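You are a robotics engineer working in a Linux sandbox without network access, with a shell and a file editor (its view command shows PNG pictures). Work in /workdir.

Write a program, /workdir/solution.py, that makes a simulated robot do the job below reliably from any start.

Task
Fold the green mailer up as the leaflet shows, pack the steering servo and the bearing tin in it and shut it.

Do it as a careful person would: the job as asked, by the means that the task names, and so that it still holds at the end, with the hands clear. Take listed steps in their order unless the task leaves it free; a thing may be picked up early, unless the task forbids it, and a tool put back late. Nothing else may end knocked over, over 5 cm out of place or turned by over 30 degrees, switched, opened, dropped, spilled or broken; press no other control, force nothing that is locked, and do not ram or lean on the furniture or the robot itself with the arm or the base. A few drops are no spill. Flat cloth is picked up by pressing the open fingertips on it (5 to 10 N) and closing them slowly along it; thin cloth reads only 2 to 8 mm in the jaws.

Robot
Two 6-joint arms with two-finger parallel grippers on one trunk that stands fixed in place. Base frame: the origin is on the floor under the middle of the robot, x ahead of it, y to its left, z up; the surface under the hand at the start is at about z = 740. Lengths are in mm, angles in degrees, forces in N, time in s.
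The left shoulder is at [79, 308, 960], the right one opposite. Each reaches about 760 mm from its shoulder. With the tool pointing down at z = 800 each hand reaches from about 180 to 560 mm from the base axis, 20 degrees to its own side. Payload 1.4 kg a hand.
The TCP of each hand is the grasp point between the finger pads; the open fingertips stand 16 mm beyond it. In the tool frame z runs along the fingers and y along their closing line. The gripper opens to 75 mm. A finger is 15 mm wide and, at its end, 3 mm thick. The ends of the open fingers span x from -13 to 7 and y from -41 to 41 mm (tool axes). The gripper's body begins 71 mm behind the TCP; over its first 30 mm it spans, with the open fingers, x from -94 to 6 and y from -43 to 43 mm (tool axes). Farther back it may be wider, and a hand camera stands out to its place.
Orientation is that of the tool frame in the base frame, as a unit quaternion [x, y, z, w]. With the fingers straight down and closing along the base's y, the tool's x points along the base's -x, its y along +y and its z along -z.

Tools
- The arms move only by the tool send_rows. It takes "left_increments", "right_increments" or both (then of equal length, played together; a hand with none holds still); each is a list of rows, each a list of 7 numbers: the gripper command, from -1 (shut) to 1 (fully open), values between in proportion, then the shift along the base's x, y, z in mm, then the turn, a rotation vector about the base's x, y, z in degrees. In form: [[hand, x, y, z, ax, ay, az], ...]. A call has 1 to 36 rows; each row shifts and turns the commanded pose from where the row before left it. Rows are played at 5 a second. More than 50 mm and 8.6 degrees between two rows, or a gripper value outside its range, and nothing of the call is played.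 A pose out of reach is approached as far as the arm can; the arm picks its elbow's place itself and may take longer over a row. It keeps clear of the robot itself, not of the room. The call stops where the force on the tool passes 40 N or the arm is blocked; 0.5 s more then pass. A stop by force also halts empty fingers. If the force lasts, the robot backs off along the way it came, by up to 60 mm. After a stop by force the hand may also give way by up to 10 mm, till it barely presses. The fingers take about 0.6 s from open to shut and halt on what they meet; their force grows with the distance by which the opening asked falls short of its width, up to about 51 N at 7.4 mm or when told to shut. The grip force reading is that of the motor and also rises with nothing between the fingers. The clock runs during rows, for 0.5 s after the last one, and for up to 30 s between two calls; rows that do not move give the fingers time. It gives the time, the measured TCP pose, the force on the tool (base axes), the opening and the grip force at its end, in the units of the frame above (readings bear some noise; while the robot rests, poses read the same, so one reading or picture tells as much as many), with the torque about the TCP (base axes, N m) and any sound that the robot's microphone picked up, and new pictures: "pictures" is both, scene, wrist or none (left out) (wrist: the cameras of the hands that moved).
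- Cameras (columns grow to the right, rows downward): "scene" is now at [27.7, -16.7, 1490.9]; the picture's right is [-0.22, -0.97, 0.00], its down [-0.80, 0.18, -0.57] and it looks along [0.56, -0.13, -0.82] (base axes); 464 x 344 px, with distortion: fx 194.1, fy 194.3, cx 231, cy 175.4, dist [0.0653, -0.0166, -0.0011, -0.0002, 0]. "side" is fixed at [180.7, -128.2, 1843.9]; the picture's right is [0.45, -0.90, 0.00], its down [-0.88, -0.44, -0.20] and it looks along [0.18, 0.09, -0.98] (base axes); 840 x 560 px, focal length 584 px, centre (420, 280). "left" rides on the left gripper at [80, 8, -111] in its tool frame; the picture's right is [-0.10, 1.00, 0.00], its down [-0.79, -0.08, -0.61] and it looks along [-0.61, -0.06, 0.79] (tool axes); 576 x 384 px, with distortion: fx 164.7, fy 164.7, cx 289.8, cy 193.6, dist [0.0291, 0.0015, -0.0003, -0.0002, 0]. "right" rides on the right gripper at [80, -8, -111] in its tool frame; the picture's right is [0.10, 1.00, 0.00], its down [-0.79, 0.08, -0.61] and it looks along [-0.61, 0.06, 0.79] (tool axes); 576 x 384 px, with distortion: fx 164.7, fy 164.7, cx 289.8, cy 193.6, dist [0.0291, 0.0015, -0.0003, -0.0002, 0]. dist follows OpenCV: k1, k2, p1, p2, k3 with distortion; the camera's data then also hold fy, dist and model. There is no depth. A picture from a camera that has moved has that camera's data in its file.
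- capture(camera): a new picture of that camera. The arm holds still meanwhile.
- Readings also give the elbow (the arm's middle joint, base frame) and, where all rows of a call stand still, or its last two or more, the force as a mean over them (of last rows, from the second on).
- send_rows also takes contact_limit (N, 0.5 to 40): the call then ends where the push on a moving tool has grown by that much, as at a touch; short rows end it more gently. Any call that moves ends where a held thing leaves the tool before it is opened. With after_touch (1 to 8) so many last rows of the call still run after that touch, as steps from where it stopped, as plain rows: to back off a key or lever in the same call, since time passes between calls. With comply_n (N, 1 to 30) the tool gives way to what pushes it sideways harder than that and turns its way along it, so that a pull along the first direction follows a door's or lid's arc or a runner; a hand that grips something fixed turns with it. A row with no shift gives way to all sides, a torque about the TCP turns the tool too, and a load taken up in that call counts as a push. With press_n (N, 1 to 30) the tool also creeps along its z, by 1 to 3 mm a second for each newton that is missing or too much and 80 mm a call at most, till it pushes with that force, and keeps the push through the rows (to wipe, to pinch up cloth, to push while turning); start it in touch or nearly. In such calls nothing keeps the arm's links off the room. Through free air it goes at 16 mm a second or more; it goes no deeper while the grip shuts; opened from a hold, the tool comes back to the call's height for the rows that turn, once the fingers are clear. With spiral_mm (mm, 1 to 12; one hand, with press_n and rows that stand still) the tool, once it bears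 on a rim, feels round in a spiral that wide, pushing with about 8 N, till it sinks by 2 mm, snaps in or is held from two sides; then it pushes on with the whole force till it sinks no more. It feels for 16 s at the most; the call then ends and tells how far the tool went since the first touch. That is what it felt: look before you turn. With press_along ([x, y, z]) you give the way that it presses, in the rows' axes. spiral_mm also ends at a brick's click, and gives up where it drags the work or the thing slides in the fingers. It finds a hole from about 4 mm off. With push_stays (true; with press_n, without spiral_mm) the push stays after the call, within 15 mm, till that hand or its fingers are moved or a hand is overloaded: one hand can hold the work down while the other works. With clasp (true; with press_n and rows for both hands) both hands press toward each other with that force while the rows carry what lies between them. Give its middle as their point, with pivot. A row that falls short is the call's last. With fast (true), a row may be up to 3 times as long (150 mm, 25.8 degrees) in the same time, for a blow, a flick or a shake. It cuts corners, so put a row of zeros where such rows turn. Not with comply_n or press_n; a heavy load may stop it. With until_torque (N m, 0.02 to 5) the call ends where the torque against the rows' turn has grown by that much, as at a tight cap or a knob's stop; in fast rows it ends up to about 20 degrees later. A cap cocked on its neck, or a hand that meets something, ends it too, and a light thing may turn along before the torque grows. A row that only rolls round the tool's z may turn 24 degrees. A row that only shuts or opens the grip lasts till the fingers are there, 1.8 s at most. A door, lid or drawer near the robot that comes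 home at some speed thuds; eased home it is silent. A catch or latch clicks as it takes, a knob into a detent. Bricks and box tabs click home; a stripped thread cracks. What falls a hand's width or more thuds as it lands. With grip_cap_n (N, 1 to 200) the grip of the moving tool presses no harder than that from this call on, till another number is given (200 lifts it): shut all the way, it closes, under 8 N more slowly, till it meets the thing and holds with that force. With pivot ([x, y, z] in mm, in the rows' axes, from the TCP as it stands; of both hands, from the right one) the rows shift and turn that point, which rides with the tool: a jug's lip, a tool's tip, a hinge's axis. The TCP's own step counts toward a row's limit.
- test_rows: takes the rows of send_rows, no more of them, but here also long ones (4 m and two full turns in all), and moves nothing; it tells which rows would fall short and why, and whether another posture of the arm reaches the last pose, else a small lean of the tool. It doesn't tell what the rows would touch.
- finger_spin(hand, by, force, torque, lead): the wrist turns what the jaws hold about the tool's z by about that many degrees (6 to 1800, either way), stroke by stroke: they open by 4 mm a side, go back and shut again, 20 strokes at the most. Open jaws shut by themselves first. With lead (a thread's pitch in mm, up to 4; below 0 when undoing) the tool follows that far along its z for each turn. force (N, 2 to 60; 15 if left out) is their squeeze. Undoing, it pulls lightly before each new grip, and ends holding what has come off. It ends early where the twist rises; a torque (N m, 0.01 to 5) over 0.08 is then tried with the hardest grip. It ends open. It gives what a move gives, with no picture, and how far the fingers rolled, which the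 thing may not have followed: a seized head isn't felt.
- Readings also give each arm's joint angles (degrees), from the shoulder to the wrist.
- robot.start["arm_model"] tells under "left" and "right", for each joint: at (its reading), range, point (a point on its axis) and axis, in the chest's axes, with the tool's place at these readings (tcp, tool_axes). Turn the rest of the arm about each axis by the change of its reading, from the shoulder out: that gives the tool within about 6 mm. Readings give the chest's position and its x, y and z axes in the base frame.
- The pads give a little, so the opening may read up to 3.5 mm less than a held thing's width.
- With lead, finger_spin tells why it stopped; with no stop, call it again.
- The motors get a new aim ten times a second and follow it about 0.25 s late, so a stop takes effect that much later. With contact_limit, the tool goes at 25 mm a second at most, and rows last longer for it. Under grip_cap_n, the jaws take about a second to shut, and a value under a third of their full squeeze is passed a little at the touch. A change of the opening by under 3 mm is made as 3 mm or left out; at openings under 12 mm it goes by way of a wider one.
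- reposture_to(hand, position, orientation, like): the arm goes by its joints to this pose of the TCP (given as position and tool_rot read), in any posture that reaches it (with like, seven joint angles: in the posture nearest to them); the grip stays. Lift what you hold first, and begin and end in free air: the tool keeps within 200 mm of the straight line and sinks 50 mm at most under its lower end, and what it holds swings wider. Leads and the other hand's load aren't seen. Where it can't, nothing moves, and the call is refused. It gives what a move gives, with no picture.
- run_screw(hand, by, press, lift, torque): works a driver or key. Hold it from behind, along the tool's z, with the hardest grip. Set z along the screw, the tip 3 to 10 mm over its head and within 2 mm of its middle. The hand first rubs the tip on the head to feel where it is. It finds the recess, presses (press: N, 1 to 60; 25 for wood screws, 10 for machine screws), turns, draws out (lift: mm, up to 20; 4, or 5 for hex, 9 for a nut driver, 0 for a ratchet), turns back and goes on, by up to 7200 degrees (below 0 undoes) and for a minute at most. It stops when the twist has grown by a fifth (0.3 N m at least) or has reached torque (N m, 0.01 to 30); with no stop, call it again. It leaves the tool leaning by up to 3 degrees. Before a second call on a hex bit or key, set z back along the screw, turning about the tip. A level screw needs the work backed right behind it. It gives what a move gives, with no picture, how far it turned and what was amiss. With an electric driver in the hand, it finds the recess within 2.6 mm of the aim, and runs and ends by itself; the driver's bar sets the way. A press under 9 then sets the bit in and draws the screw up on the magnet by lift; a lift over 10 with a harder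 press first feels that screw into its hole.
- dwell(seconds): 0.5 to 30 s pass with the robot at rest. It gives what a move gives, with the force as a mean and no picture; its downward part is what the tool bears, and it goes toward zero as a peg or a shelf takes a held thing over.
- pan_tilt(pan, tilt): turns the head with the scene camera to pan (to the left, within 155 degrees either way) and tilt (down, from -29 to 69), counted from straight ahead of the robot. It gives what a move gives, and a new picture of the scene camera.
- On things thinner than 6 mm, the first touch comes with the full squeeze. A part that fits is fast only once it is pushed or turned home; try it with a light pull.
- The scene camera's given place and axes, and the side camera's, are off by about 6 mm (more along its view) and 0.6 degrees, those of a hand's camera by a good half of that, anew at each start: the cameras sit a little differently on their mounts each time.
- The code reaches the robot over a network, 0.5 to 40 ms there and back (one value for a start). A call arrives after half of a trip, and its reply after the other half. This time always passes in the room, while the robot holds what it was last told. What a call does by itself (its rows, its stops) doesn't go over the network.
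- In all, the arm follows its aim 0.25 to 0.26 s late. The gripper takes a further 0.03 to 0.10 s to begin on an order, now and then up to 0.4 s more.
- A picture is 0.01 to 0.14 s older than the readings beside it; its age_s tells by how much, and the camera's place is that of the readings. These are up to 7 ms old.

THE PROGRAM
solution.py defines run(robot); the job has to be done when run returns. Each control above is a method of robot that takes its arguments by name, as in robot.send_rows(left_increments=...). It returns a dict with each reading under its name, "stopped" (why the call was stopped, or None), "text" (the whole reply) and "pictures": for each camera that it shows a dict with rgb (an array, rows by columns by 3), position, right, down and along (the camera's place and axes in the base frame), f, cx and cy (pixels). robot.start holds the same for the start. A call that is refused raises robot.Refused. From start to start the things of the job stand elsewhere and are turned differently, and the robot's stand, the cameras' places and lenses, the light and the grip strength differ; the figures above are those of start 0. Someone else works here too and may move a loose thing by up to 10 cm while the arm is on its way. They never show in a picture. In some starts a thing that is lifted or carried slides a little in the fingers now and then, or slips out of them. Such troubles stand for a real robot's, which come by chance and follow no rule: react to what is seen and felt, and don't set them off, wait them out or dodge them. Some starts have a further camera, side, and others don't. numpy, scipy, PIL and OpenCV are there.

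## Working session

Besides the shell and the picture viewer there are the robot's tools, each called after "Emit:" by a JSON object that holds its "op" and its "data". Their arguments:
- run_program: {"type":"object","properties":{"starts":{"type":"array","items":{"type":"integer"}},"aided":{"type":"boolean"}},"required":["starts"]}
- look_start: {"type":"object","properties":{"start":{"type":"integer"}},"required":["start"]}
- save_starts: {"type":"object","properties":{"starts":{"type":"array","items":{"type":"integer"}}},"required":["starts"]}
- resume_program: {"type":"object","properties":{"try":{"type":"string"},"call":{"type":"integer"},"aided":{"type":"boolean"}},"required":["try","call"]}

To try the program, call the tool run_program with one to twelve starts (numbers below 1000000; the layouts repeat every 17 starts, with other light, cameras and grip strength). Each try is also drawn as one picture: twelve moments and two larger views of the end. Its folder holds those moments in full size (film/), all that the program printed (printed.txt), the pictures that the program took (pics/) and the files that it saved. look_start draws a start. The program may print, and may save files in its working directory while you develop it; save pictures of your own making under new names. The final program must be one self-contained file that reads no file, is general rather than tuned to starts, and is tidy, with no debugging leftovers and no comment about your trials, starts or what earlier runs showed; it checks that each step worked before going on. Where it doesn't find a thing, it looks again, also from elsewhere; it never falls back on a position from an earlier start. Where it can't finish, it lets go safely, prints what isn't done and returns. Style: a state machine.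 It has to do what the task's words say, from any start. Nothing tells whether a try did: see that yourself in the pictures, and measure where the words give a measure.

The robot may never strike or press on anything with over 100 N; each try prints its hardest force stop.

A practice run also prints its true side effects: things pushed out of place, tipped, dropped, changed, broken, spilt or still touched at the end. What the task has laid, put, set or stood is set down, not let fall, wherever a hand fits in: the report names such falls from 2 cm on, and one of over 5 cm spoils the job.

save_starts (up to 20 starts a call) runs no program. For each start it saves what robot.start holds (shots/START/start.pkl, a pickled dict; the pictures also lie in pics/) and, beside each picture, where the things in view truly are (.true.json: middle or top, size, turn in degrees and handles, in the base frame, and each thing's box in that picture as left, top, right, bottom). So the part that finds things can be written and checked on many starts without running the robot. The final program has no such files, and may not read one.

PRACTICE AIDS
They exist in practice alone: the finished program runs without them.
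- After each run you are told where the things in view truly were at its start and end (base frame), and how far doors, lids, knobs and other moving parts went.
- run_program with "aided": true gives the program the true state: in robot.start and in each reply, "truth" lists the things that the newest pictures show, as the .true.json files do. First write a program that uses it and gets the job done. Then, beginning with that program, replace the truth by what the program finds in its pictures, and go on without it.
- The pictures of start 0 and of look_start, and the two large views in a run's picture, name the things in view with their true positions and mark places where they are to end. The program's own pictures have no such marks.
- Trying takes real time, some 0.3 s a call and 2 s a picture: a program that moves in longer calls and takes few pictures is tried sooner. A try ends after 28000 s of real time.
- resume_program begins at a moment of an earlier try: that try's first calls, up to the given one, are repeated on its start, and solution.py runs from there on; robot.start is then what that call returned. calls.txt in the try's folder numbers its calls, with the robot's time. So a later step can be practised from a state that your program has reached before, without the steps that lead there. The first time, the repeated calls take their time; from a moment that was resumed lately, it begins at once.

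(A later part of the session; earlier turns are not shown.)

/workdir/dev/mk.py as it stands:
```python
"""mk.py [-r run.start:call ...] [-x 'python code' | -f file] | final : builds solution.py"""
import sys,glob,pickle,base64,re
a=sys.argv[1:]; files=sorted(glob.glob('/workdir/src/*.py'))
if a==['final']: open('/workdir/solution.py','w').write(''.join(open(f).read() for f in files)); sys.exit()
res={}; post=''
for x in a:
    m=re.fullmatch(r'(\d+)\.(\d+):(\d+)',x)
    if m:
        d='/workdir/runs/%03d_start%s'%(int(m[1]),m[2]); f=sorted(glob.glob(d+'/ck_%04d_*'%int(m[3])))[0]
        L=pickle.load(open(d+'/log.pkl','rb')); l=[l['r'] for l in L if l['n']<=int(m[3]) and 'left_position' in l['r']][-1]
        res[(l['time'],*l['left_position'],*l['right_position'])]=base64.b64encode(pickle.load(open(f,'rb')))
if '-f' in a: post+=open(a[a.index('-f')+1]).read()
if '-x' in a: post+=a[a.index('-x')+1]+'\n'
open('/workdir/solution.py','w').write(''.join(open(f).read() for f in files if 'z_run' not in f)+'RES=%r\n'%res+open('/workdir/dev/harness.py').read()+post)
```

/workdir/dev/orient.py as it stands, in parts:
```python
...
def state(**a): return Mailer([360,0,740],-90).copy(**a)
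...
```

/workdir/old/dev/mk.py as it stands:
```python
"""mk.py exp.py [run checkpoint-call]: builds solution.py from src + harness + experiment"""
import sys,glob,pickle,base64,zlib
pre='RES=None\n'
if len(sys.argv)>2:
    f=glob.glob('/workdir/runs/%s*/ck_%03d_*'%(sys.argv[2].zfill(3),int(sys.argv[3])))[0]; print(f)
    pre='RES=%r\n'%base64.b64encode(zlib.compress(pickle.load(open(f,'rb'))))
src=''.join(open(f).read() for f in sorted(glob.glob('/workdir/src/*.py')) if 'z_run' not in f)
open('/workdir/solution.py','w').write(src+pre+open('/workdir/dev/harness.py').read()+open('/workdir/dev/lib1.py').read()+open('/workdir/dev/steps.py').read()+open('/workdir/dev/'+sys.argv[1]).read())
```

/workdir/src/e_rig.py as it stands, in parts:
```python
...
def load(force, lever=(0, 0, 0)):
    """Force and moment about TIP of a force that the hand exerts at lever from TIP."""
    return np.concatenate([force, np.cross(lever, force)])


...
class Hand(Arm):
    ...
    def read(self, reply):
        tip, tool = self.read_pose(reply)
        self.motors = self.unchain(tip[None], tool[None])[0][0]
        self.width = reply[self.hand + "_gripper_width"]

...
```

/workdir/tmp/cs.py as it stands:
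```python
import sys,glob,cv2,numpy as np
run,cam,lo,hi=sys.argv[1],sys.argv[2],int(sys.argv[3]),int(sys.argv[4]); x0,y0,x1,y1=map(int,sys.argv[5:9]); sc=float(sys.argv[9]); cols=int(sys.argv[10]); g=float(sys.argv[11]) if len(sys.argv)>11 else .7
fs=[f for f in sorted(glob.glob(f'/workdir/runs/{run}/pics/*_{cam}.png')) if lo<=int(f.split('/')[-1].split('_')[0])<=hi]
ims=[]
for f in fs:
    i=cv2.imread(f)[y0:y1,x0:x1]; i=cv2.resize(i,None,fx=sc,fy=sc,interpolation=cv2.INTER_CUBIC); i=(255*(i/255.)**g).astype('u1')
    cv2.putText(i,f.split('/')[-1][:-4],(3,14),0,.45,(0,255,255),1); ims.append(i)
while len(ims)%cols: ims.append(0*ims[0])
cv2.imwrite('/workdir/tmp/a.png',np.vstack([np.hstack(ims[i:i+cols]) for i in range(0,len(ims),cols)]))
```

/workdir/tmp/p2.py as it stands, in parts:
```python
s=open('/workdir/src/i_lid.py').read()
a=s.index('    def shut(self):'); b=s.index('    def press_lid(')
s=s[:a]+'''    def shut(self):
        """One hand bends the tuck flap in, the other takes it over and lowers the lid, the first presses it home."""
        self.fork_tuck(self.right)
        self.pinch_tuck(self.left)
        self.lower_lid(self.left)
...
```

View /workdir/tmp/a.png

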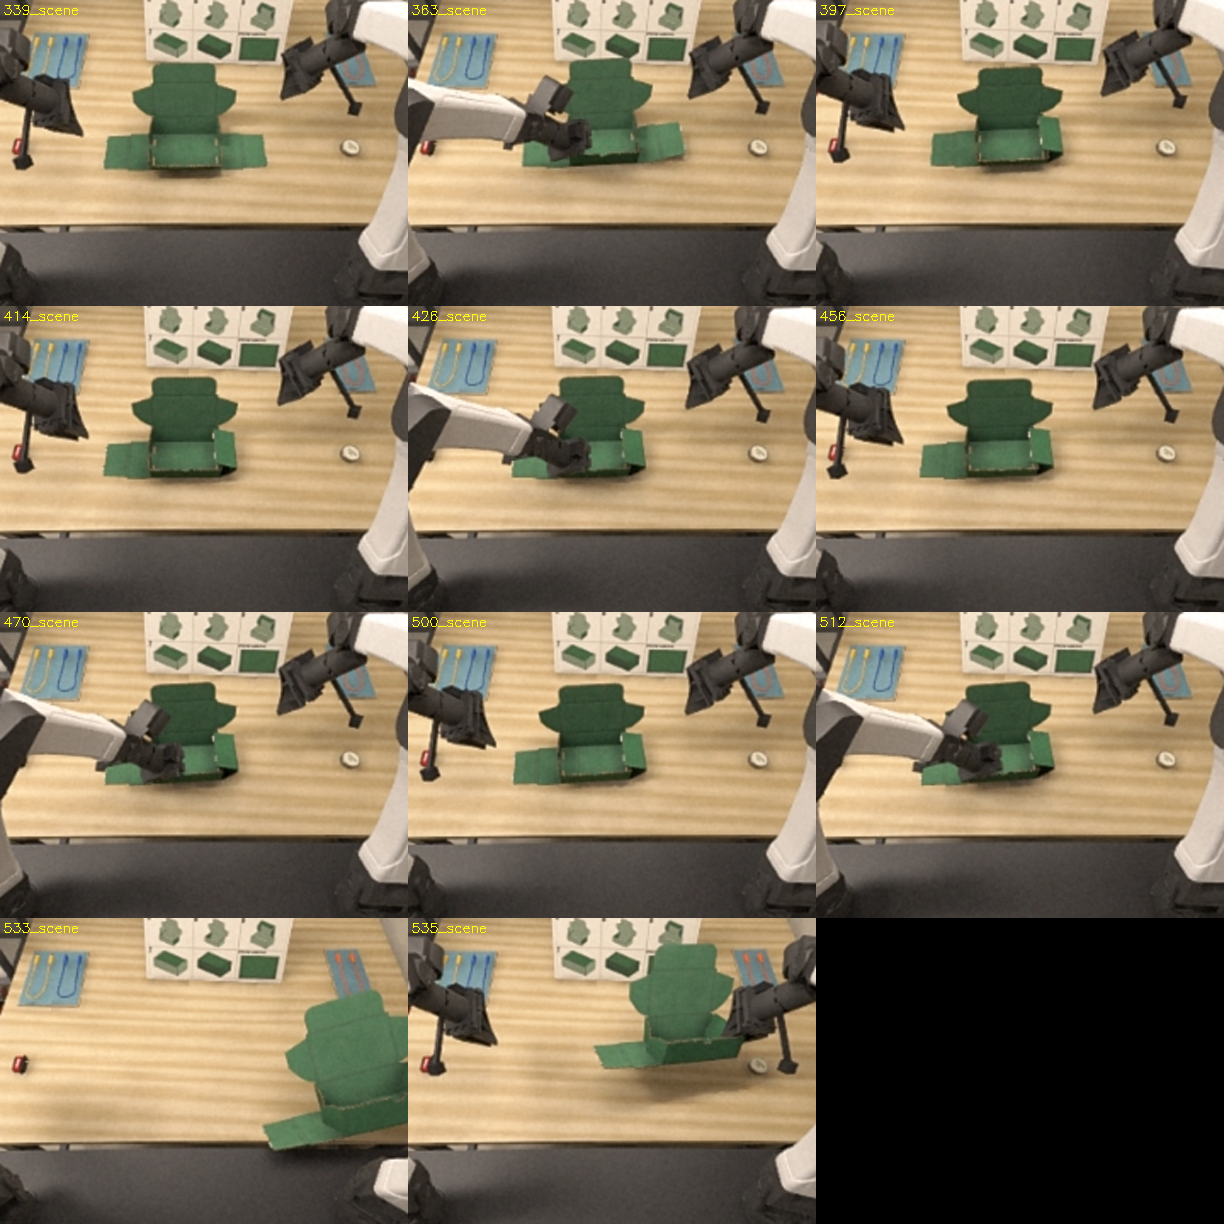

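```bash
cd /workdir; python3 tmp/cs.py 129_start6001 right 340 514 120 20 460 260 1.25 3 0.6; sed -n '/def roll/,/^$/p' src/b_card.py
```

```text
    def roll(self, side):
        """Takes the wall of side L or R to be finished."""
        self.angles.update({name + side: angle for name, angle in LOCKED.items()}, front=89, back=89)
```

View /workdir/tmp/a.png

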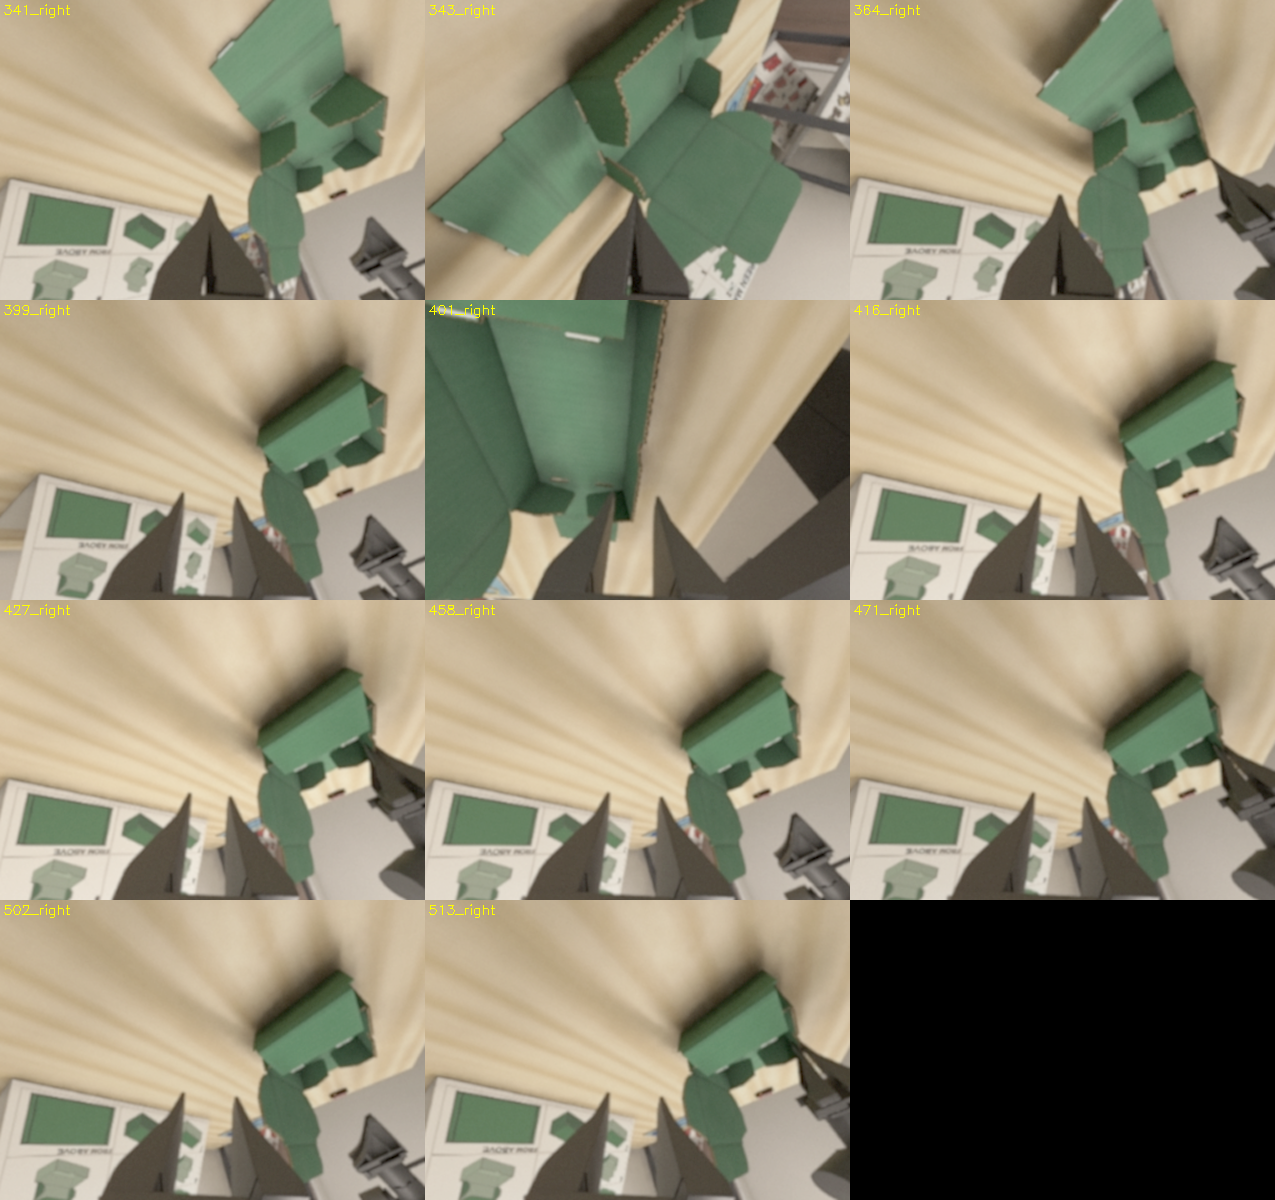

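```bash
cd /workdir; cat dev/harness.py; cat dev/sum.py
```

```text
# ---- dev harness
import pickle,base64,zlib,traceback,sys,io,types
np.set_printoptions(precision=1,suppress=True,linewidth=170)
LOG=[]
def say(*a): LOG.append(' '.join(map(str,a)))
def fmt(v): return '('+','.join('%.0f'%x for x in v)+')'
class Tap:
    def __init__(s,robot):
        s.r=robot; s.start=robot.start; s.Refused=robot.Refused; s.n=0; s.log=[]; s.truth={}; s.gauge=None; s.obs=[]; s.eat(robot.start,'start',{})
    def eat(s,r,name,k):
        for x in r.get('truth') or []: s.truth[x['name']]=dict(x,n=s.n)
        st=[f for f in traceback.extract_stack() if f.name not in('f','eat','go','move','play','take','<listcomp>','run','dev_step','step','<module>') and 'solution' in f.filename]
        s.log.append(dict(n=s.n,name=name,at='>'.join(f.name for f in st[-3:]),r={a:b for a,b in r.items() if a not in('pictures','text','arm_model')},rows=len(k.get('left_increments') or k.get('right_increments') or [])))
    def __getattr__(s,name):
        if name.startswith('__'): raise AttributeError(name)
        def f(**k):
            r=getattr(s.r,name)(**k); s.n+=1; s.eat(r,name,k)
            if r.get('heard'): say('    %d heard'%s.n,r['heard'])
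            if r.get('stopped'): say('    %d'%s.n,s.log[-1]['at'],r['stopped'][8:80])
            return r
        return f
    def true_mailer(s):
        m=s.truth['green mailer']; o=Mailer([*m['centre'][:2],740],m['yaw'])
        for n,t in s.truth.items():
            if 'now' in t:
                w=n[13:].replace('wall top','top').replace(' wall','').replace('lid wing','wing').replace(' flap','').split()
                o.angles['_'.join(w[1:])+w[0][0].upper() if w[0] in('left','right') else w[0]]=t['now']
        return o
class _U(pickle.Unpickler):
    def find_class(s,mod,name): return globals()[name] if mod=='sol' else super().find_class(mod,name)
def ab(c): return c.replace('front_ear','fe').replace('back_ear','be').replace('outer','o').replace('inner','i').replace('wing','w').replace('top','t')
def compare(job,tag=''):
    tap=job.rig.robot; m=job.mailer; last=tap.__dict__.setdefault('last',{})
    if 'green mailer' not in tap.truth: return say('   ',tag,fmt(m.origin),'%.0f'%m.yaw,' '.join('%s=%.0f'%(ab(c),a) for c,a in m.angles.items() if abs(a)>3))
    t=tap.true_mailer()
    if tap.gauge is None: tap.gauge=(m.origin-t.origin,wrap(m.yaw-t.yaw),t.origin); say('    gauge',tap.gauge[0],'%.1f'%tap.gauge[1])
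    e=m.origin-tap.gauge[0]-tap.gauge[2]-turn(EZ,tap.gauge[1])@(t.origin-tap.gauge[2]); out=''
    for c in CREASES:
        if abs(t.angles[c]-last.get(c,0))>2.5 or abs(m.angles[c]-t.angles[c])>(15 if 'ear' in c else 5): out+=' %s=%.0f(%+.0f)'%(ab(c),t.angles[c],m.angles[c]-t.angles[c]); last[c]=t.angles[c]
    tl=tap.truth['green mailer']['tilt']
    say('   ',tag,fmt(m.origin[:2]),'%.0f'%m.yaw,'e'+fmt(e[:2]),'%.1f'%(wrap(m.yaw-t.yaw)-tap.gauge[1]),('TILT%.0f'%tl if tl>1 else '')+out)
def rep(job,tag,*hands):
    tap=job.rig.robot; m=job.mailer; out=''; last=tap.__dict__.setdefault('last',{})
    for h in hands:
        tap.capture(camera=h.hand); tip,tool=h.now()
        out+=' %s%s e%s r%s F%s w%.0f'%(h.mark,fmt(m.to_own(tip)),fmt((tip-h.aimed()[0])@m.axes),fmt(to_rotvec(tool@h.aimed()[1].T)@m.axes),fmt(h.force@m.axes),h.width)
    t=tap.true_mailer()
    for c in CREASES:
        if abs(t.angles[c]-last.get(c,0))>1.5: out+=' %s=%.0f'%(ab(c),t.angles[c]); last[c]=t.angles[c]
    say('     ',tap.n,tag,out,fmt(t.origin[:2]),'%.0f'%t.yaw,'t%.0f'%tap.truth['green mailer']['tilt'])
STOP=lambda job: False
TRACE=()
def install():
    mod=types.ModuleType('sol'); sys.modules['sol']=mod
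    for c in (Job,Rig,Hand,Mailer,Way,Thing,Table): c.__module__='sol'; setattr(mod,c.__name__,c)
    obs,spot,conf,go=Bench.observe,Thing.spot,Bench.confirm,Bench.go
    survey,look=Rig.survey,Rig.look
    def noted(f,cam):
        def g(rig,*a):
            v=f(rig,*a); v.n=rig.robot.n; rig.robot.obs.append(('view',v.n,cam or a[0].hand,v.position,v.axes)); return v
        return g
    Rig.survey,Rig.look=noted(survey,'scene'),noted(look,None)
    global recognise
    rec=recognise
    def recognise(guess,views,*a):
        TAP.obs.append(('observe',TAP.n,len(views),[(g.origin,g.yaw,dict(g.angles)) for g in guess],dict(TAP.truth),TAP.gauge,a)); return rec(guess,views,*a)
    def observe(job,*hands):
        try: return obs(job,*hands)
        finally: compare(job)
    def confirm(job,hand):
        m=job.mailer; job.rig.robot.obs.append(('confirm',job.rig.robot.n+1,(m.origin,m.yaw,dict(m.angles)))); conf(job,hand)
    def spot_(th,view,around,span,*a):
        ok=spot(th,view,around,span,*a); t=TAP.truth.get(th.name)
        TAP.obs.append(('spot',view.n,th.name,around,span,t,TAP.gauge))
        if span!=130 or not ok: say('    spot',view.n,th.name[:5],span,'%.2f'%th.match,fmt(th.place[:2]) if ok else None,('e'+fmt((th.place-t['centre']-(TAP.gauge or [0])[0])[:2])+' %.0f'%((th.yaw-t['yaw']+90)%180-90)*(not th.round)) if ok and t else '')
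        return ok
    def go_(job,hand,*w,**o):
        go(job,hand,*w,**o); f=sys._getframe(1)
        if f.f_code.co_name in TRACE: rep(job,'%s:%d'%(f.f_code.co_name,f.f_lineno-f.f_code.co_firstlineno),hand)
    Bench.observe,Bench.confirm,Thing.spot,Bench.go=observe,confirm,spot_,go_
    command,read=Hand.command,Hand.read
    def command_(h,q,*a):
        out=command(h,q,*a); c=h.unchain(out[-1][0][None],out[-1][1][None])[0][0]
        TAP.obs.append(('cmd',TAP.n+1,h.hand,h.aim.copy(),c,h.heading.copy(),h.push.copy(),sys._getframe(3).f_code.co_name,len(q))); return out
    Hand.command=command_
    def read_(h,r): read(h,r); h.force=vec(*r[h.hand+'_wrist_force'])
    Hand.read=read_
Job.__getstate__=lambda job:{k:v for k,v in job.__dict__.items() if k!='troubles'}
def dev_step(job):
    tap=job.rig.robot; name=job.state[0]; job.rig.robot=None
    pickle.dump(zlib.compress(pickle.dumps((tap.n,tap.truth,tap.gauge,job))),open('ck_%04d_%s.pkl'%(tap.n,name),'wb')) if job.table else None; job.rig.robot=tap
    if name!='inspect': say(tap.n,name,*[getattr(a,'hand',None) or getattr(a,'name',None) or '' for a in job.state[1:]])
    job.state=job.step(*job.state)
    if name=='learn' and job.table: say('    table',job.table.near,job.table.far); compare(job)
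def run(robot):
    global TAP,print
    TAP=tap=Tap(robot); install(); real=print; print=lambda *a:say('  !!',tap.n,*a)
    try:
        if RES:
            tap.n,tap.truth,tap.gauge,job=_U(io.BytesIO(zlib.decompress(base64.b64decode(RES[min(RES,key=lambda k:norm(vec(*k)-vec(robot.start['time'],*robot.start['left_position'],*robot.start['right_position'])))])))).load(); job.rig.robot=tap; job.troubles=(Trouble,tap.Refused,ValueError); tap.log[0]['n']=tap.n; globals().get('patch',id)(job)
            tap.last=dict(tap.true_mailer().angles) if tap.truth else {}
        else: job=Job(tap)
        if 'experiment' in globals(): experiment(job)
        else:
            while job.state[0] not in('done','give_up') and not STOP(job): dev_step(job)
            if job.state[0] not in('done','give_up'): job.state,keep=('finished',)+job.state,job.state; job.state=keep; job.rig.robot=None; pickle.dump(zlib.compress(pickle.dumps((tap.n,tap.truth,tap.gauge,job))),open('ck_%04d_end.pkl'%tap.n,'wb'))
            else: job.finish()
            say(tap.n,'END',job.state[:2] if job.state[0]=='give_up' else job.state[0])
    except Exception: say(traceback.format_exc())
    finally:
        pickle.dump(tap.log,open('log.pkl','wb')); pickle.dump(tap.obs,open('obs.pkl','wb')); open('log.txt','w').write('\n'.join(LOG)+'\n'); real(LOG[-1][-300:])
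"""sum.py run: short logs"""
import sys,glob,re
for d in sorted(glob.glob('/workdir/runs/%03d_*'%int(sys.argv[1])),key=lambda d:int(d.split('start')[1])):
    out=[]; 
    for l in open(d+'/log.txt').read().split('\n'):
        m=re.match(r'(\d+) (\w+) ?(\w*)',l)
        if m: out.append('%s:%s%s'%(m[1],m[2].replace('crack_','c').replace('fold_','f').replace('make_',''),m[3][:1].upper() if m[2]!='END' else l[l.index('END')+3:]))
        elif '!!' in l: 'is folded' in l or out.append('\n   !!'+l[5:].replace('the force on the tool passed its limit at','')[:85]+'\n  ')
        elif 'Traceback' in l or 'Error' in l: out.append('\n'+l)
        elif 'table' in l: out.append('T'+l[10:].replace('.0','').replace(' ','-'))
        elif 'spot' in l:
            w=l.split()
            if float(w[4])<.55: out.append('[%s %s %s]'%(w[2][0],w[3],w[4]))
        elif 'heard' in l:
            if 'click, click' not in l: out.append('['+l.strip()+']')
        else:
            bad=[x for x in re.findall(r'(\w+=-?\d+\(([+-]\d+)\))',l) if abs(int(x[1]))>(14 if x[0][1]=='e' else 7) and x[0][:2] not in('tL','tR','iL','iR')]; e=re.search(r' e\((-?\d+),(-?\d+)\)',l); t=re.search(r'TILT(\d+)',l)
            if bad or (e and max(abs(int(e[1])),abs(int(e[2])))>4) or (t and int(t[1])>4): out.append('['+' '.join([x[0] for x in bad]+[e[0].strip()]*bool(e)+([t[0]] if t else []))+']')
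    t=' '.join(out).split('\n'); o=[]; seen={}
    for x in t:
        k=re.sub(r'-?[\d.]+','',x); seen[k]=seen.get(k,0)+1
        if seen[k]<3: o.append(x)
    print(d.split('_')[1],'\n'.join(o))
```

```bash
cd /workdir; cat > tmp/x.py <<'E'
TRACE=('make_side','roll_side','click_side','right_back','roll_again')
STOP=lambda job: len(job.locked)==2 or job.tries[('make_side',job.right)]>1 and job.state[0]=='make_side'
E
python3 dev/mk.py -f tmp/x.py
# statistics of the walls before the first roll in earlier dev batches
python3 - <<'E'
import glob,pickle
for d in sorted(glob.glob('/workdir/runs/123_*')+glob.glob('/workdir/runs/109_*')):
    L=pickle.load(open(d+'/log.pkl','rb')); t={}; out=[]; prev=''
    for l in L:
        for x in l['r'].get('truth') or []:
            if 'now' in x: t[x['name'][13:]]=x['now']
        if 'roll_side' in l['at'] and 'roll_side' not in prev: out.append('f%.0f b%.0f feR%.0f beR%.0f feL%.0f beL%.0f'%tuple(t.get(k,-1) for k in('front wall','back wall','right front ear','right back ear','left front ear','left back ear')))
        if 'right_back' in l['at'] and 'right_back' not in prev: out.append('RB')
        if l['name']=='send_rows': prev=l['at']
    print(d[-13:],' | '.join(out),'tR%.1f tL%.1f'%(t['right wall top'],t['left wall top']))
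E
```

```text
109_start4006 RB | f85 b84 feR85 beR82 feL87 beL84 | f87 b88 feR90 beR90 feL87 beL84 tR79.2 tL82.8
109_start4007 RB | f85 b84 feR84 beR81 feL87 beL84 | f87 b88 feR90 beR90 feL87 beL84 tR79.3 tL84.2
109_start4008 RB | f85 b84 feR84 beR81 feL86 beL84 | f87 b88 feR90 beR90 feL86 beL84 tR79.6 tL84.6
109_start4009 RB | f84 b84 feR85 beR82 feL84 beL83 | f87 b88 feR90 beR90 feL83 beL83 tR81.3 tL84.0
109_start4010 RB | f85 b84 feR85 beR82 feL86 beL83 | f87 b88 feR90 beR90 feL86 beL82 tR81.1 tL83.9
109_start4011 RB | f85 b83 feR84 beR83 feL85 beL83 | f87 b88 feR90 beR90 feL85 beL82 tR79.8 tL85.2
109_start4012 RB | f85 b84 feR85 beR82 feL86 beL84 | f87 b88 feR89 beR90 feL86 beL83 tR82.0 tL83.9
109_start4013 RB | f86 b84 feR83 beR84 feL86 beL83 | f87 b88 feR89 beR90 feL86 beL83 tR82.9 tL82.9
109_start4014 RB | f84 b83 feR84 beR80 feL86 beL84 | f87 b88 feR90 beR90 feL86 beL84 tR78.9 tL83.2
109_start4015 RB | f85 b84 feR84 beR82 feL88 beL83 | f87 b88 feR90 beR90 feL87 beL82 tR83.1 tL85.0
109_start4016 RB | f85 b83 feR85 beR82 feL86 beL85 | f87 b88 feR90 beR90 feL85 beL84 tR79.9 tL84.1
109_start4017 RB | f85 b83 feR84 beR83 feL86 beL84 | f87 b88 feR90 beR90 feL86 beL84 tR79.7 tL84.8
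123_start5004 RB | f85 b83 feR85 beR81 feL87 beL84 | f87 b88 feR90 beR90 feL86 beL83 tR78.2 tL84.3
123_start5010 RB | f85 b84 feR85 beR81 feL86 beL83 | f87 b88 feR90 beR90 feL85 beL83 tR80.2 tL84.2
123_start5011 RB | f69 b78 feR84 beR83 feL83 beL84 | RB | f84 b84 feR85 beR82 feL83 beL84 | f87 b88 feR90 beR90 feL83 beL84 tR80.7 tL83.6
123_start5012 RB | f85 b84 feR86 beR83 feL86 beL85 | f87 b88 feR89 beR90 feL86 beL85 tR83.0 tL83.2
123_start7031 RB | f85 b83 feR83 beR82 feL86 beL82 | f87 b88 feR89 beR90 feL85 beL81 tR81.7 tL83.0
123_start7042 RB | f85 b84 feR86 beR82 feL87 beL84 | f87 b88 feR90 beR90 feL87 beL83 tR79.4 tL85.6
123_start7048 RB | f85 b83 feR84 beR81 feL85 beL81 | f87 b88 feR90 beR90 feL84 beL81 tR79.9 tL80.8
123_start7052 RB | f84 b84 feR85 beR81 feL87 beL85 | f87 b88 feR90 beR90 feL86 beL85 tR79.1 tL84.1
123_start7060 RB | f85 b83 feR84 beR82 feL85 beL82 | f87 b88 feR89 beR90 feL85 beL82 tR82.3 tL83.3
123_start7067 RB | f84 b84 feR83 beR82 feL88 beL83 | f87 b88 feR89 beR90 feL87 beL83 tR81.6 tL84.1
123_start7074 RB | f85 b84 feR85 beR81 feL86 beL83 | f87 b88 feR89 beR90 feL85 beL83 tR83.0 tL83.6
123_start7076 RB | f85 b83 feR86 beR80 feL87 beL84 | f87 b88 feR90 beR90 feL87 beL83 tR77.7 tL84.1
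```

Emit:
{"op": "run_program", "data": {"starts": [6001,6001], "aided": true}}

```text
start 6001: the program ran to its end; ended at 832 s after 414 calls; force stops 0; side effects: none; picture: runs/130_start6001/film.png
truly, at the start (base frame, mm): green mailer middle [383.0, -140.0, 741.0], turned -120.0 degrees; steering servo middle [473.0, 240.0, 750.0], turned -125.0 degrees; green mailer inside top [386.0, -142.0, 743.0], turned -120.0 degrees; bearing tin middle [466.0, -376.0, 748.0], turned -86.0 degrees; green mailer right outer wall middle [323.0, -244.0, 741.0], turned to -0.0 degrees (shut 90.0, open 0.0); green mailer right wall top middle [306.0, -273.0, 741.0], turned to 0.0 degrees (shut 90.0, open 0.0); green mailer right inner wall middle [290.0, -301.0, 741.0], turned to 0.0 degrees (shut 90.0, open 0.0); green mailer right front ear middle [256.0, -195.0, 741.0], turned to -0.0 degrees (shut 90.0, open 0.0); green mailer right back ear middle [399.0, -277.0, 741.0], turned to 0.0 degrees (shut 90.0, open 0.0); green mailer front wall middle [310.0, -98.0, 741.0], turned to 0.0 degrees (shut 90.0, open 0.0); green mailer back wall middle [455.0, -182.0, 741.0], turned to -0.0 degrees (shut 90.0, open 0.0); green mailer right lid wing middle [476.0, -310.0, 741.0], turned to 0.0 degrees (shut 90.0, open 0.0); green mailer lid middle [526.0, -222.0, 741.0], turned to -0.0 degrees (shut 90.0, open 0.0); green mailer left outer wall middle [443.0, -35.0, 741.0], turned to -0.0 degrees (shut 90.0, open 0.0); green mailer left front ear middle [367.0, -3.0, 741.0], turned to -0.0 degrees (shut 90.0, open 0.0); green mailer left back ear middle [509.0, -84.0, 741.0], turned to 0.0 degrees (shut 90.0, open 0.0)
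truly, at the end (base frame, mm): green mailer middle [389.0, -2.0, 741.0], turned -90.0 degrees; steering servo middle [406.0, 438.0, 750.0], turned -178.0 degrees; green mailer inside top [393.0, -2.0, 743.0], turned -90.0 degrees; bearing tin middle [408.0, -433.0, 748.0], turned -146.0 degrees; green mailer right wall top middle [388.0, -90.0, 801.0], turned to 82.2 degrees (shut 90.0, open 0.0); green mailer right front ear middle [357.0, -89.0, 770.0], turned to 89.5 degrees (shut 90.0, open 0.0); green mailer right inner wall middle [388.0, -86.0, 772.0], turned to 97.0 degrees (shut 90.0, open 0.0); green mailer right outer wall middle [388.0, -93.0, 771.0], turned to 89.6 degrees (shut 90.0, open 0.0); green mailer front wall middle [334.0, -1.0, 771.0], turned to 88.9 degrees (shut 90.0, open 0.0); green mailer right back ear middle [419.0, -90.0, 770.0], turned to 89.5 degrees (shut 90.0, open 0.0); green mailer right lid wing middle [438.0, -103.0, 853.0], turned to 1.3 degrees (shut 90.0, open 0.0); green mailer lid middle [439.0, -2.0, 853.0], turned to 5.7 degrees (shut 90.0, open 0.0); green mailer left lid wing middle [440.0, 99.0, 853.0], turned to 1.1 degrees (shut 90.0, open 0.0); green mailer left wall top middle [389.0, 86.0, 801.0], turned to 85.0 degrees (shut 90.0, open 0.0); green mailer back wall middle [443.0, -2.0, 771.0], turned to 89.1 degrees (shut 90.0, open 0.0); green mailer left outer wall middle [389.0, 89.0, 771.0], turned to 89.5 degrees (shut 90.0, open 0.0)
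truly, parts that move: green mailer right outer wall turns from 90 (shut) to 0 (open) degrees: -0 at the start, -0.1 to 90.4 on the way, 89.6 at the end; green mailer right wall top turns from 90 (shut) to 0 (open) degrees: 0 at the start, -6.6 to 91.5 on the way, 82.2 at the end; green mailer right inner wall turns from 90 (shut) to 0 (open) degrees: 0 at the start, -0.5 to 110.4 on the way, 97 at the end; green mailer right front ear turns from 90 (shut) to 0 (open) degrees: -0 at the start, -12.8 to 144.6 on the way, 89.5 at the end; green mailer right back ear turns from 90 (shut) to 0 (open) degrees: 0 at the start, -11.1 to 139.1 on the way, 89.5 at the end; green mailer front wall turns from 90 (shut) to 0 (open) degrees: 0 at the start, 0 to 141 on the way, 88.9 at the end; green mailer back wall turns from 90 (shut) to 0 (open) degrees: -0 at the start, -0 to 89.1 on the way, 89.1 at the end; green mailer right lid wing turns from 90 (shut) to 0 (open) degrees: 0 at the start, 0 to 2.2 on the way, 1.3 at the end
414 END inspect
```

```bash
cd /workdir; ls -d runs/130*; grep -n -A60 make_side runs/130_start6001/log.txt | head -50 | cut -c1-190; python3 - <<'E'
import glob
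for d in sorted(glob.glob('/workdir/runs/123_*')):
    L=open(d+'/log.txt').read().split('\n'); i=[k for k,l in enumerate(L) if 'make_side right' in l][0]; print(d[-4:],L[i-1].strip()[:90],'||',L[i+1].strip()[:90])
E
```

```text
runs/130_start6001
39:319 make_side right
40:      339 make_side:9  L(-48,-58,39) e(-1,-3,-2) r(-0,-1,-0) F(0,-1,9) w2 front=85 oR=21 (396,2) -88 t0
41-     (393,1) -88 e(1,1) -0.5 
42-      345 right_back:9  R(104,51,114) e(1,1,-2) r(0,-0,-0) F(-1,2,-2) w0 front=87 oR=19 wR=2 (396,1) -88 t2
43-      347 right_back:11  R(194,87,116) e(1,5,4) r(1,0,-1) F(-2,-6,-0) w0 front=85 back=84 (396,1) -88 t0
44-      350 roll_side:5  R(233,-8,24) e(1,-0,1) r(1,-0,0) F(1,-1,2) w0 (396,1) -88 t0
45-      352 roll_side:6  R(195,-8,21) e(0,-0,-2) r(0,-0,0) F(3,3,-3) w0 (396,1) -88 t0
46-      354 roll_side:8  R(119,-9,89) e(-1,-0,3) r(0,1,0) F(2,3,-0) w65 back=82 oR=87 tR=6 iR=5 feR=89 beR=89 (396,1) -89 t0
47-      356 roll_side:8  R(75,-11,55) e(-1,-5,-2) r(-1,0,1) F(2,-4,2) w71 oR=90 tR=66 iR=13 (396,1) -88 t0
48-      358 roll_side:8  R(71,-10,40) e(-3,-4,-4) r(-1,1,1) F(1,-2,2) w61 tR=87 iR=26 (396,1) -89 t0
49-      360 roll_side:8  R(77,-8,27) e(-4,1,4) r(0,1,1) F(2,-3,3) w33 back=84 tR=92 iR=56 (396,1) -88 t0
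50-      362 click_side:8  R(88,-6,27) e(1,3,5) r(1,0,-0) F(-2,2,2) w8 tR=70 iR=110 (397,2) -88 t0
51-    363 heard click, click
52-      364 click_side:10  R(85,-6,8) e(-2,2,-4) r(1,1,0) F(-2,-0,14) w9 back=88 tR=83 iR=98 (397,2) -88 t0
53-      366 click_side:18  R(88,-7,24) e(1,1,0) r(-0,0,0) F(1,-1,-3) w35 front=87 (393,-1) -89 t1
54-      368 click_side:21  R(202,-15,107) e(4,8,3) r(2,-1,-2) F(1,-3,-0) w35 (394,-1) -89 t1
55-     (389,-3) -89 e(-0,-1) 0.3 
56:373 make_side left
57:      389 make_side:9  R(47,-59,41) e(-0,-3,1) r(-1,1,0) F(-0,-0,8) w2 oL=22 (391,-2) -91 t1
58-     (386,-3) -91 e(-1,0) -0.1 
59-      395 roll_side:5  L(-236,-8,22) e(-3,0,-0) r(0,0,-0) F(-0,0,2) w0 (391,-2) -91 t1
60-      397 roll_side:6  L(-197,-8,21) e(-2,0,-2) r(-0,0,-0) F(-2,3,-2) w0 (391,-2) -91 t1
61-      399 roll_side:8  L(-121,-8,89) e(-0,0,3) r(0,-0,-0) F(-2,3,-0) w65 oL=85 tL=6 iL=5 feL=89 beL=89 (391,-2) -91 t2
62-      401 roll_side:8  L(-75,-9,57) e(1,-3,-0) r(-0,-1,-0) F(-1,-5,3) w71 oL=90 tL=65 iL=13 (391,-2) -91 t2
63-      403 roll_side:8  L(-72,-10,40) e(2,-4,-4) r(-1,-0,-1) F(-2,-3,3) w60 tL=99 iL=15 (391,-2) -91 t2
64-      405 roll_side:8  L(-74,-7,27) e(7,1,4) r(0,-2,-1) F(-1,-2,4) w34 iL=46 (391,-2) -91 t2
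65-      407 click_side:8  L(-86,-5,27) e(1,3,5) r(1,-0,0) F(4,2,1) w8 tL=72 iL=108 (391,-3) -91 t1
66-    408 heard click, click
67-      409 click_side:10  L(-84,-4,7) e(4,4,-5) r(1,-1,-0) F(0,-0,13) w9 tL=85 iL=96 (391,-3) -91 t0
68-      411 click_side:18  L(-87,-10,23) e(-0,-2,-1) r(-0,-0,-0) F(-1,-1,-3) w35 front=89 (390,-2) -90 t3
69-      413 click_side:21  L(-202,-18,104) e(-4,5,0) r(1,1,2) F(-1,-4,-0) w35 back=89 lid=5 (390,-2) -90 t3
70-414 END inspect
5004 (398,1) -90 e(-0,1) 0.4  back=71(+0) feL=87(+7) beL=84(+4) || (400,1) -88 e(-1,1) -0.2  front=85(+2) oR=21(+0)
5010 (398,-0) -90 e(-0,1) -0.4  back=71(+0) feL=86(+4) beL=83(+4) || (403,-2) -88 e(0,2) -0.7  front=85(+3) oR=22(+0)
5011 (397,-0) -90 e(-0,-0) 0.3  front=74(+1) feL=87(+6) beL=85(+4) || 337 make_side>crack_side>go_ in row 16 (left hand): the held thing left the tool; the comm
5012 (400,2) -89 e(1,-1) 0.3  feL=86(+8) beL=86(+5) || (406,5) -88 e(0,-0) -0.3  front=85(+3) tuck=1(-7) oR=20(+0)
7031 (396,0) -90 e(-0,-1) 0.1  feL=86(+6) beL=82(+5) || (396,2) -89 e(1,2) -0.2  front=85(-0) oR=20(+0)
7042 (400,0) -90 e(-1,0) 0.5  feL=87(+7) beL=84(+4) || (401,3) -89 e(-1,0) 0.2  front=85(+2) oR=20(+1)
7048 (397,-3) -90 e(-0,0) -0.1  feL=85(+7) beL=81(+5) || (397,-0) -89 e(0,2) -0.4  front=85(+3) oR=20(+1)
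7052 (400,1) -90 e(1,-1) -0.6  back=71(-0) feL=87(+6) beL=85(+5) || (406,1) -89 e(2,1) -0.2  front=84(+3) tuck=1(-5) oR=21(+0)
7060 (397,0) -90 e(0,-1) 0.4  feL=85(+6) beL=82(+3) || (401,3) -88 e(1,1) 0.1  front=85(+3) oR=20(+0)
7067 (398,-2) -90 e(-1,0) -0.3  front=73(+1) feL=88(+7) beL=83(+5) || (401,-2) -89 e(1,2) 0.1  front=84(+2) oR=22(+0)
7074 (397,2) -90 e(-1,-0) 0.3  feL=86(+6) beL=83(+4) || (398,2) -89 e(0,-0) 0.1  front=85(+3) oR=20(+1)
7076 (393,1) -89 e(-1,0) -0.2  back=71(+0) feL=87(+7) beL=84(+5) || (395,3) -88 e(0,1) 0.5  front=85(+2) oR=20(+1)
```

```bash
cd /workdir; ls runs/130_start6001/pics | grep png | awk -F_ '$1>=300 && $1<372' | tr '\n' ' '; python3 - <<'E'
import cv2,numpy as np,glob
def f(p,b,s):
    i=cv2.imread(p)[b[1]:b[3],b[0]:b[2]]; i=cv2.resize(i,None,fx=s,fy=s,interpolation=cv2.INTER_CUBIC); i=(255*(i/255.)**.65).astype('u1'); cv2.putText(i,p[5:9]+p[-13:-4],(3,14),0,.5,(0,255,255),1); return i
A='runs/129_start6001/pics/'; B='runs/130_start6001/pics/'
bs=sorted(p for p in glob.glob(B+'*_scene.png') if 300<int(p.split('/')[-1][:3])<372); print(bs)
n=int(bs[1].split('/')[-1][:3])
b=(170,115,300,205); c=(270,10,465,145)
cv2.imwrite('tmp/a.png',np.vstack([np.hstack([f(A+'339_scene.png',b,3),f(A+'363_scene.png',b,3),f(A+'364_right.png',c,2)]),np.hstack([f(bs[0],b,3),f(bs[1],b,3),f(B+'%03d_right.png'%(n+1),c,2)])]))
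E
```

```text
324_scene.png 325_left.png 326_right.png 328_right.png 354_scene.png 355_left.png 356_right.png 358_right.png ['runs/130_start6001/pics/324_scene.png', 'runs/130_start6001/pics/354_scene.png'][ WARN:0@0.088] global loadsave.cpp:275 findDecoder imread_('runs/130_start6001/pics/355_right.png'): can't open/read file: check file path/integrity
Traceback (most recent call last):
  File "<stdin>", line 8, in <module>
  File "<stdin>", line 3, in f
TypeError: 'NoneType' object is not subscriptable
```

View /workdir/tmp/a.png

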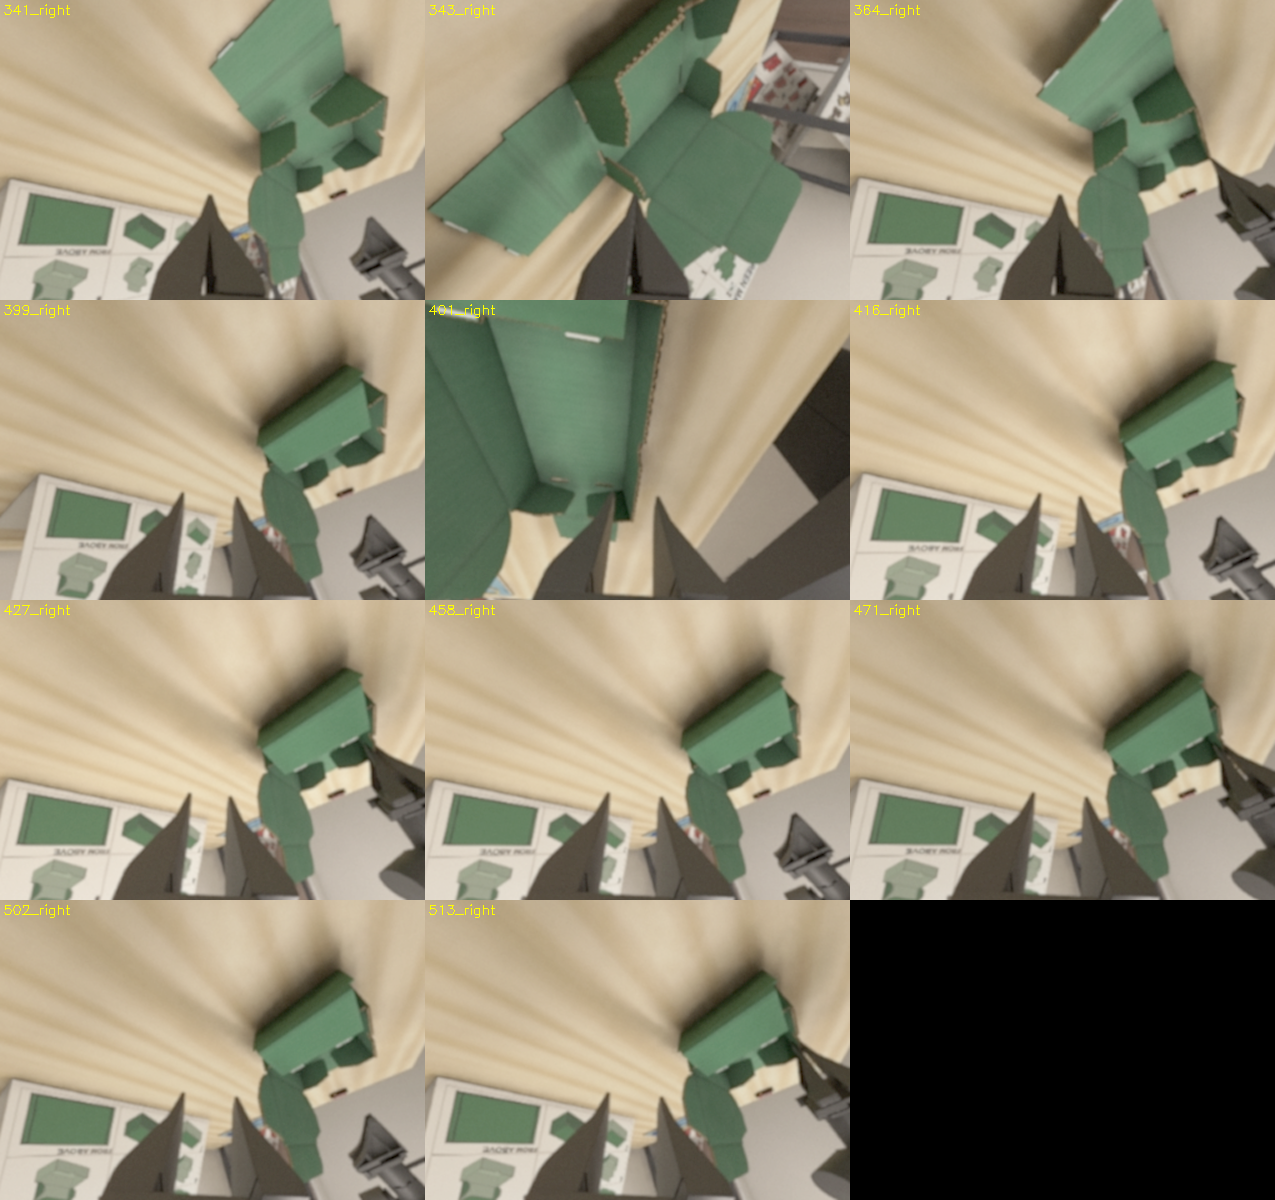

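```bash
cd /workdir; ls runs/130_start6001/pics | grep png | awk -F_ '$1>=350 && $1<420' | tr '\n' ' '; python3 - <<'E'
import cv2,numpy as np,glob
def f(p,b,s):
    i=cv2.imread(p)[b[1]:b[3],b[0]:b[2]]; i=cv2.resize(i,None,fx=s,fy=s,interpolation=cv2.INTER_CUBIC); i=(255*(i/255.)**.65).astype('u1'); cv2.putText(i,p[5:9]+p[-13:-4],(3,14),0,.5,(0,255,255),1); return i
A='runs/129_start6001/pics/'; B='runs/130_start6001/pics/'
bs=sorted(p for p in glob.glob(B+'*_scene.png') if 350<int(p.split('/')[-1][:3])<420); print(bs)
n=int(bs[1].split('/')[-1][:3])
b=(170,115,300,205); c=(270,10,465,145)
cv2.imwrite('tmp/a.png',np.vstack([np.hstack([f(A+'339_scene.png',b,3),f(A+'363_scene.png',b,3),f(A+'364_right.png',c,2)]),np.hstack([f(bs[0],b,3),f(bs[1],b,3),f(B+'%03d_right.png'%(n+1),c,2)])]))
E
```

```text
354_scene.png 355_left.png 356_right.png 358_right.png 377_left.png 379_scene.png 380_right.png 383_right.png 385_right.png 388_right.png 390_right.png 392_right.png 394_right.png 396_right.png 398_right.png 400_right.png 402_right.png 404_right.png 407_right.png 410_scene.png 411_left.png 412_right.png 414_left.png ['runs/130_start6001/pics/354_scene.png', 'runs/130_start6001/pics/379_scene.png', 'runs/130_start6001/pics/410_scene.png']
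```

View /workdir/tmp/a.png

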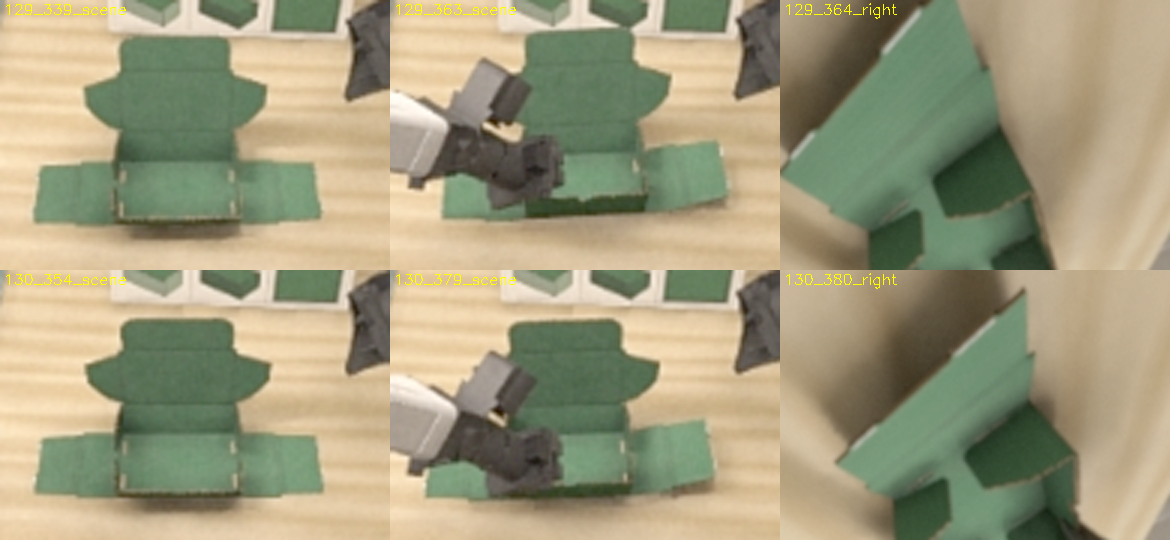

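```bash
cd /workdir; python3 - <<'E'
import cv2,numpy as np,glob
def f(p,b,s):
    i=cv2.imread(p)[b[1]:b[3],b[0]:b[2]]; i=cv2.resize(i,None,fx=s,fy=s,interpolation=cv2.INTER_CUBIC); i=(255*(i/255.)**.65).astype('u1'); cv2.putText(i,p[5:9]+p[-13:-4],(3,14),0,.5,(0,255,255),1); return i
A='runs/129_start6001/pics/'; B='runs/130_start6001/pics/'
As=sorted(p for p in glob.glob(A+'*_scene.png') if 240<int(p.split('/')[-1][:3])<345)
Bs=sorted(p for p in glob.glob(B+'*_scene.png') if int(p.split('/')[-1][:3])<360)[-5:]
b=(170,110,295,210); c=(200,20,450,220)
nx=lambda p,k,cam:p[:-13]+'%03d_%s.png'%(int(p[-13:-10])+k,cam)
cv2.imwrite('tmp/a.png',np.vstack([np.hstack([f(p,b,2) for p in As]),np.hstack([f(nx(p,2,'right'),c,1) for p in As]),np.hstack([f(p,b,2) for p in Bs]),np.hstack([f(nx(p,2,'right'),c,1) for p in Bs])]))
E
sed -n 22,41p runs/130_start6001/log.txt; grep -h -A1 -E "fold_back" runs/123_*/log.txt runs/109_*/log.txt | grep -o "back=[0-9]*([+-][0-9]*)" | tr '\n' ' '
```

```text
     (344,-7) -174 e(1,-0) -0.0  front=10(-1)
155 fold_front
     (345,-9) -175 e(1,0) 0.1  front=84(+1)
174 crack_back
190 raise_back
     (344,-8) -175 e(0,1) 0.2  back=14(+0)
     (345,-8) -175 e(1,1) 0.1  front=81(+2) back=42(-2) wR=0(-5)
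213 shift 
     (355,-2) -89 e(1,0) 0.3  back=38(-1)
232 fold_back
     (355,-1) -88 e(0,-0) -0.5  back=84(+1) lid=19(-11)
247 shift 
     (391,1) -90 e(0,0) 0.2  front=84(+1) back=79(+0) lid=7(-0)
260 fold_ears right 
     (392,-0) -90 e(1,0) 0.0  front=75(+1) back=74(+0) feR=86(+7) beR=83(+5)
291 fold_ears left 
     (393,0) -90 e(0,-0) 0.1  feL=86(+8) beL=82(+4)
319 make_side right
      339 make_side:9  L(-48,-58,39) e(-1,-3,-2) r(-0,-1,-0) F(0,-1,9) w2 front=85 oR=21 (396,2) -88 t0
     (393,1) -88 e(1,1) -0.5 
back=83(+0) back=83(+0) back=83(+0) back=84(+0) back=83(+1) back=83(+0) back=83(+0) back=83(+0) back=83(+0) back=83(+0) back=83(+0) back=83(+1) back=83(+0) back=83(+0) back=83(+0) back=84(+0) back=84(+0) back=83(+0) back=83(+0) back=84(+0) back=83(+0) back=84(+0) back=83(+0) back=83(+0) 
```

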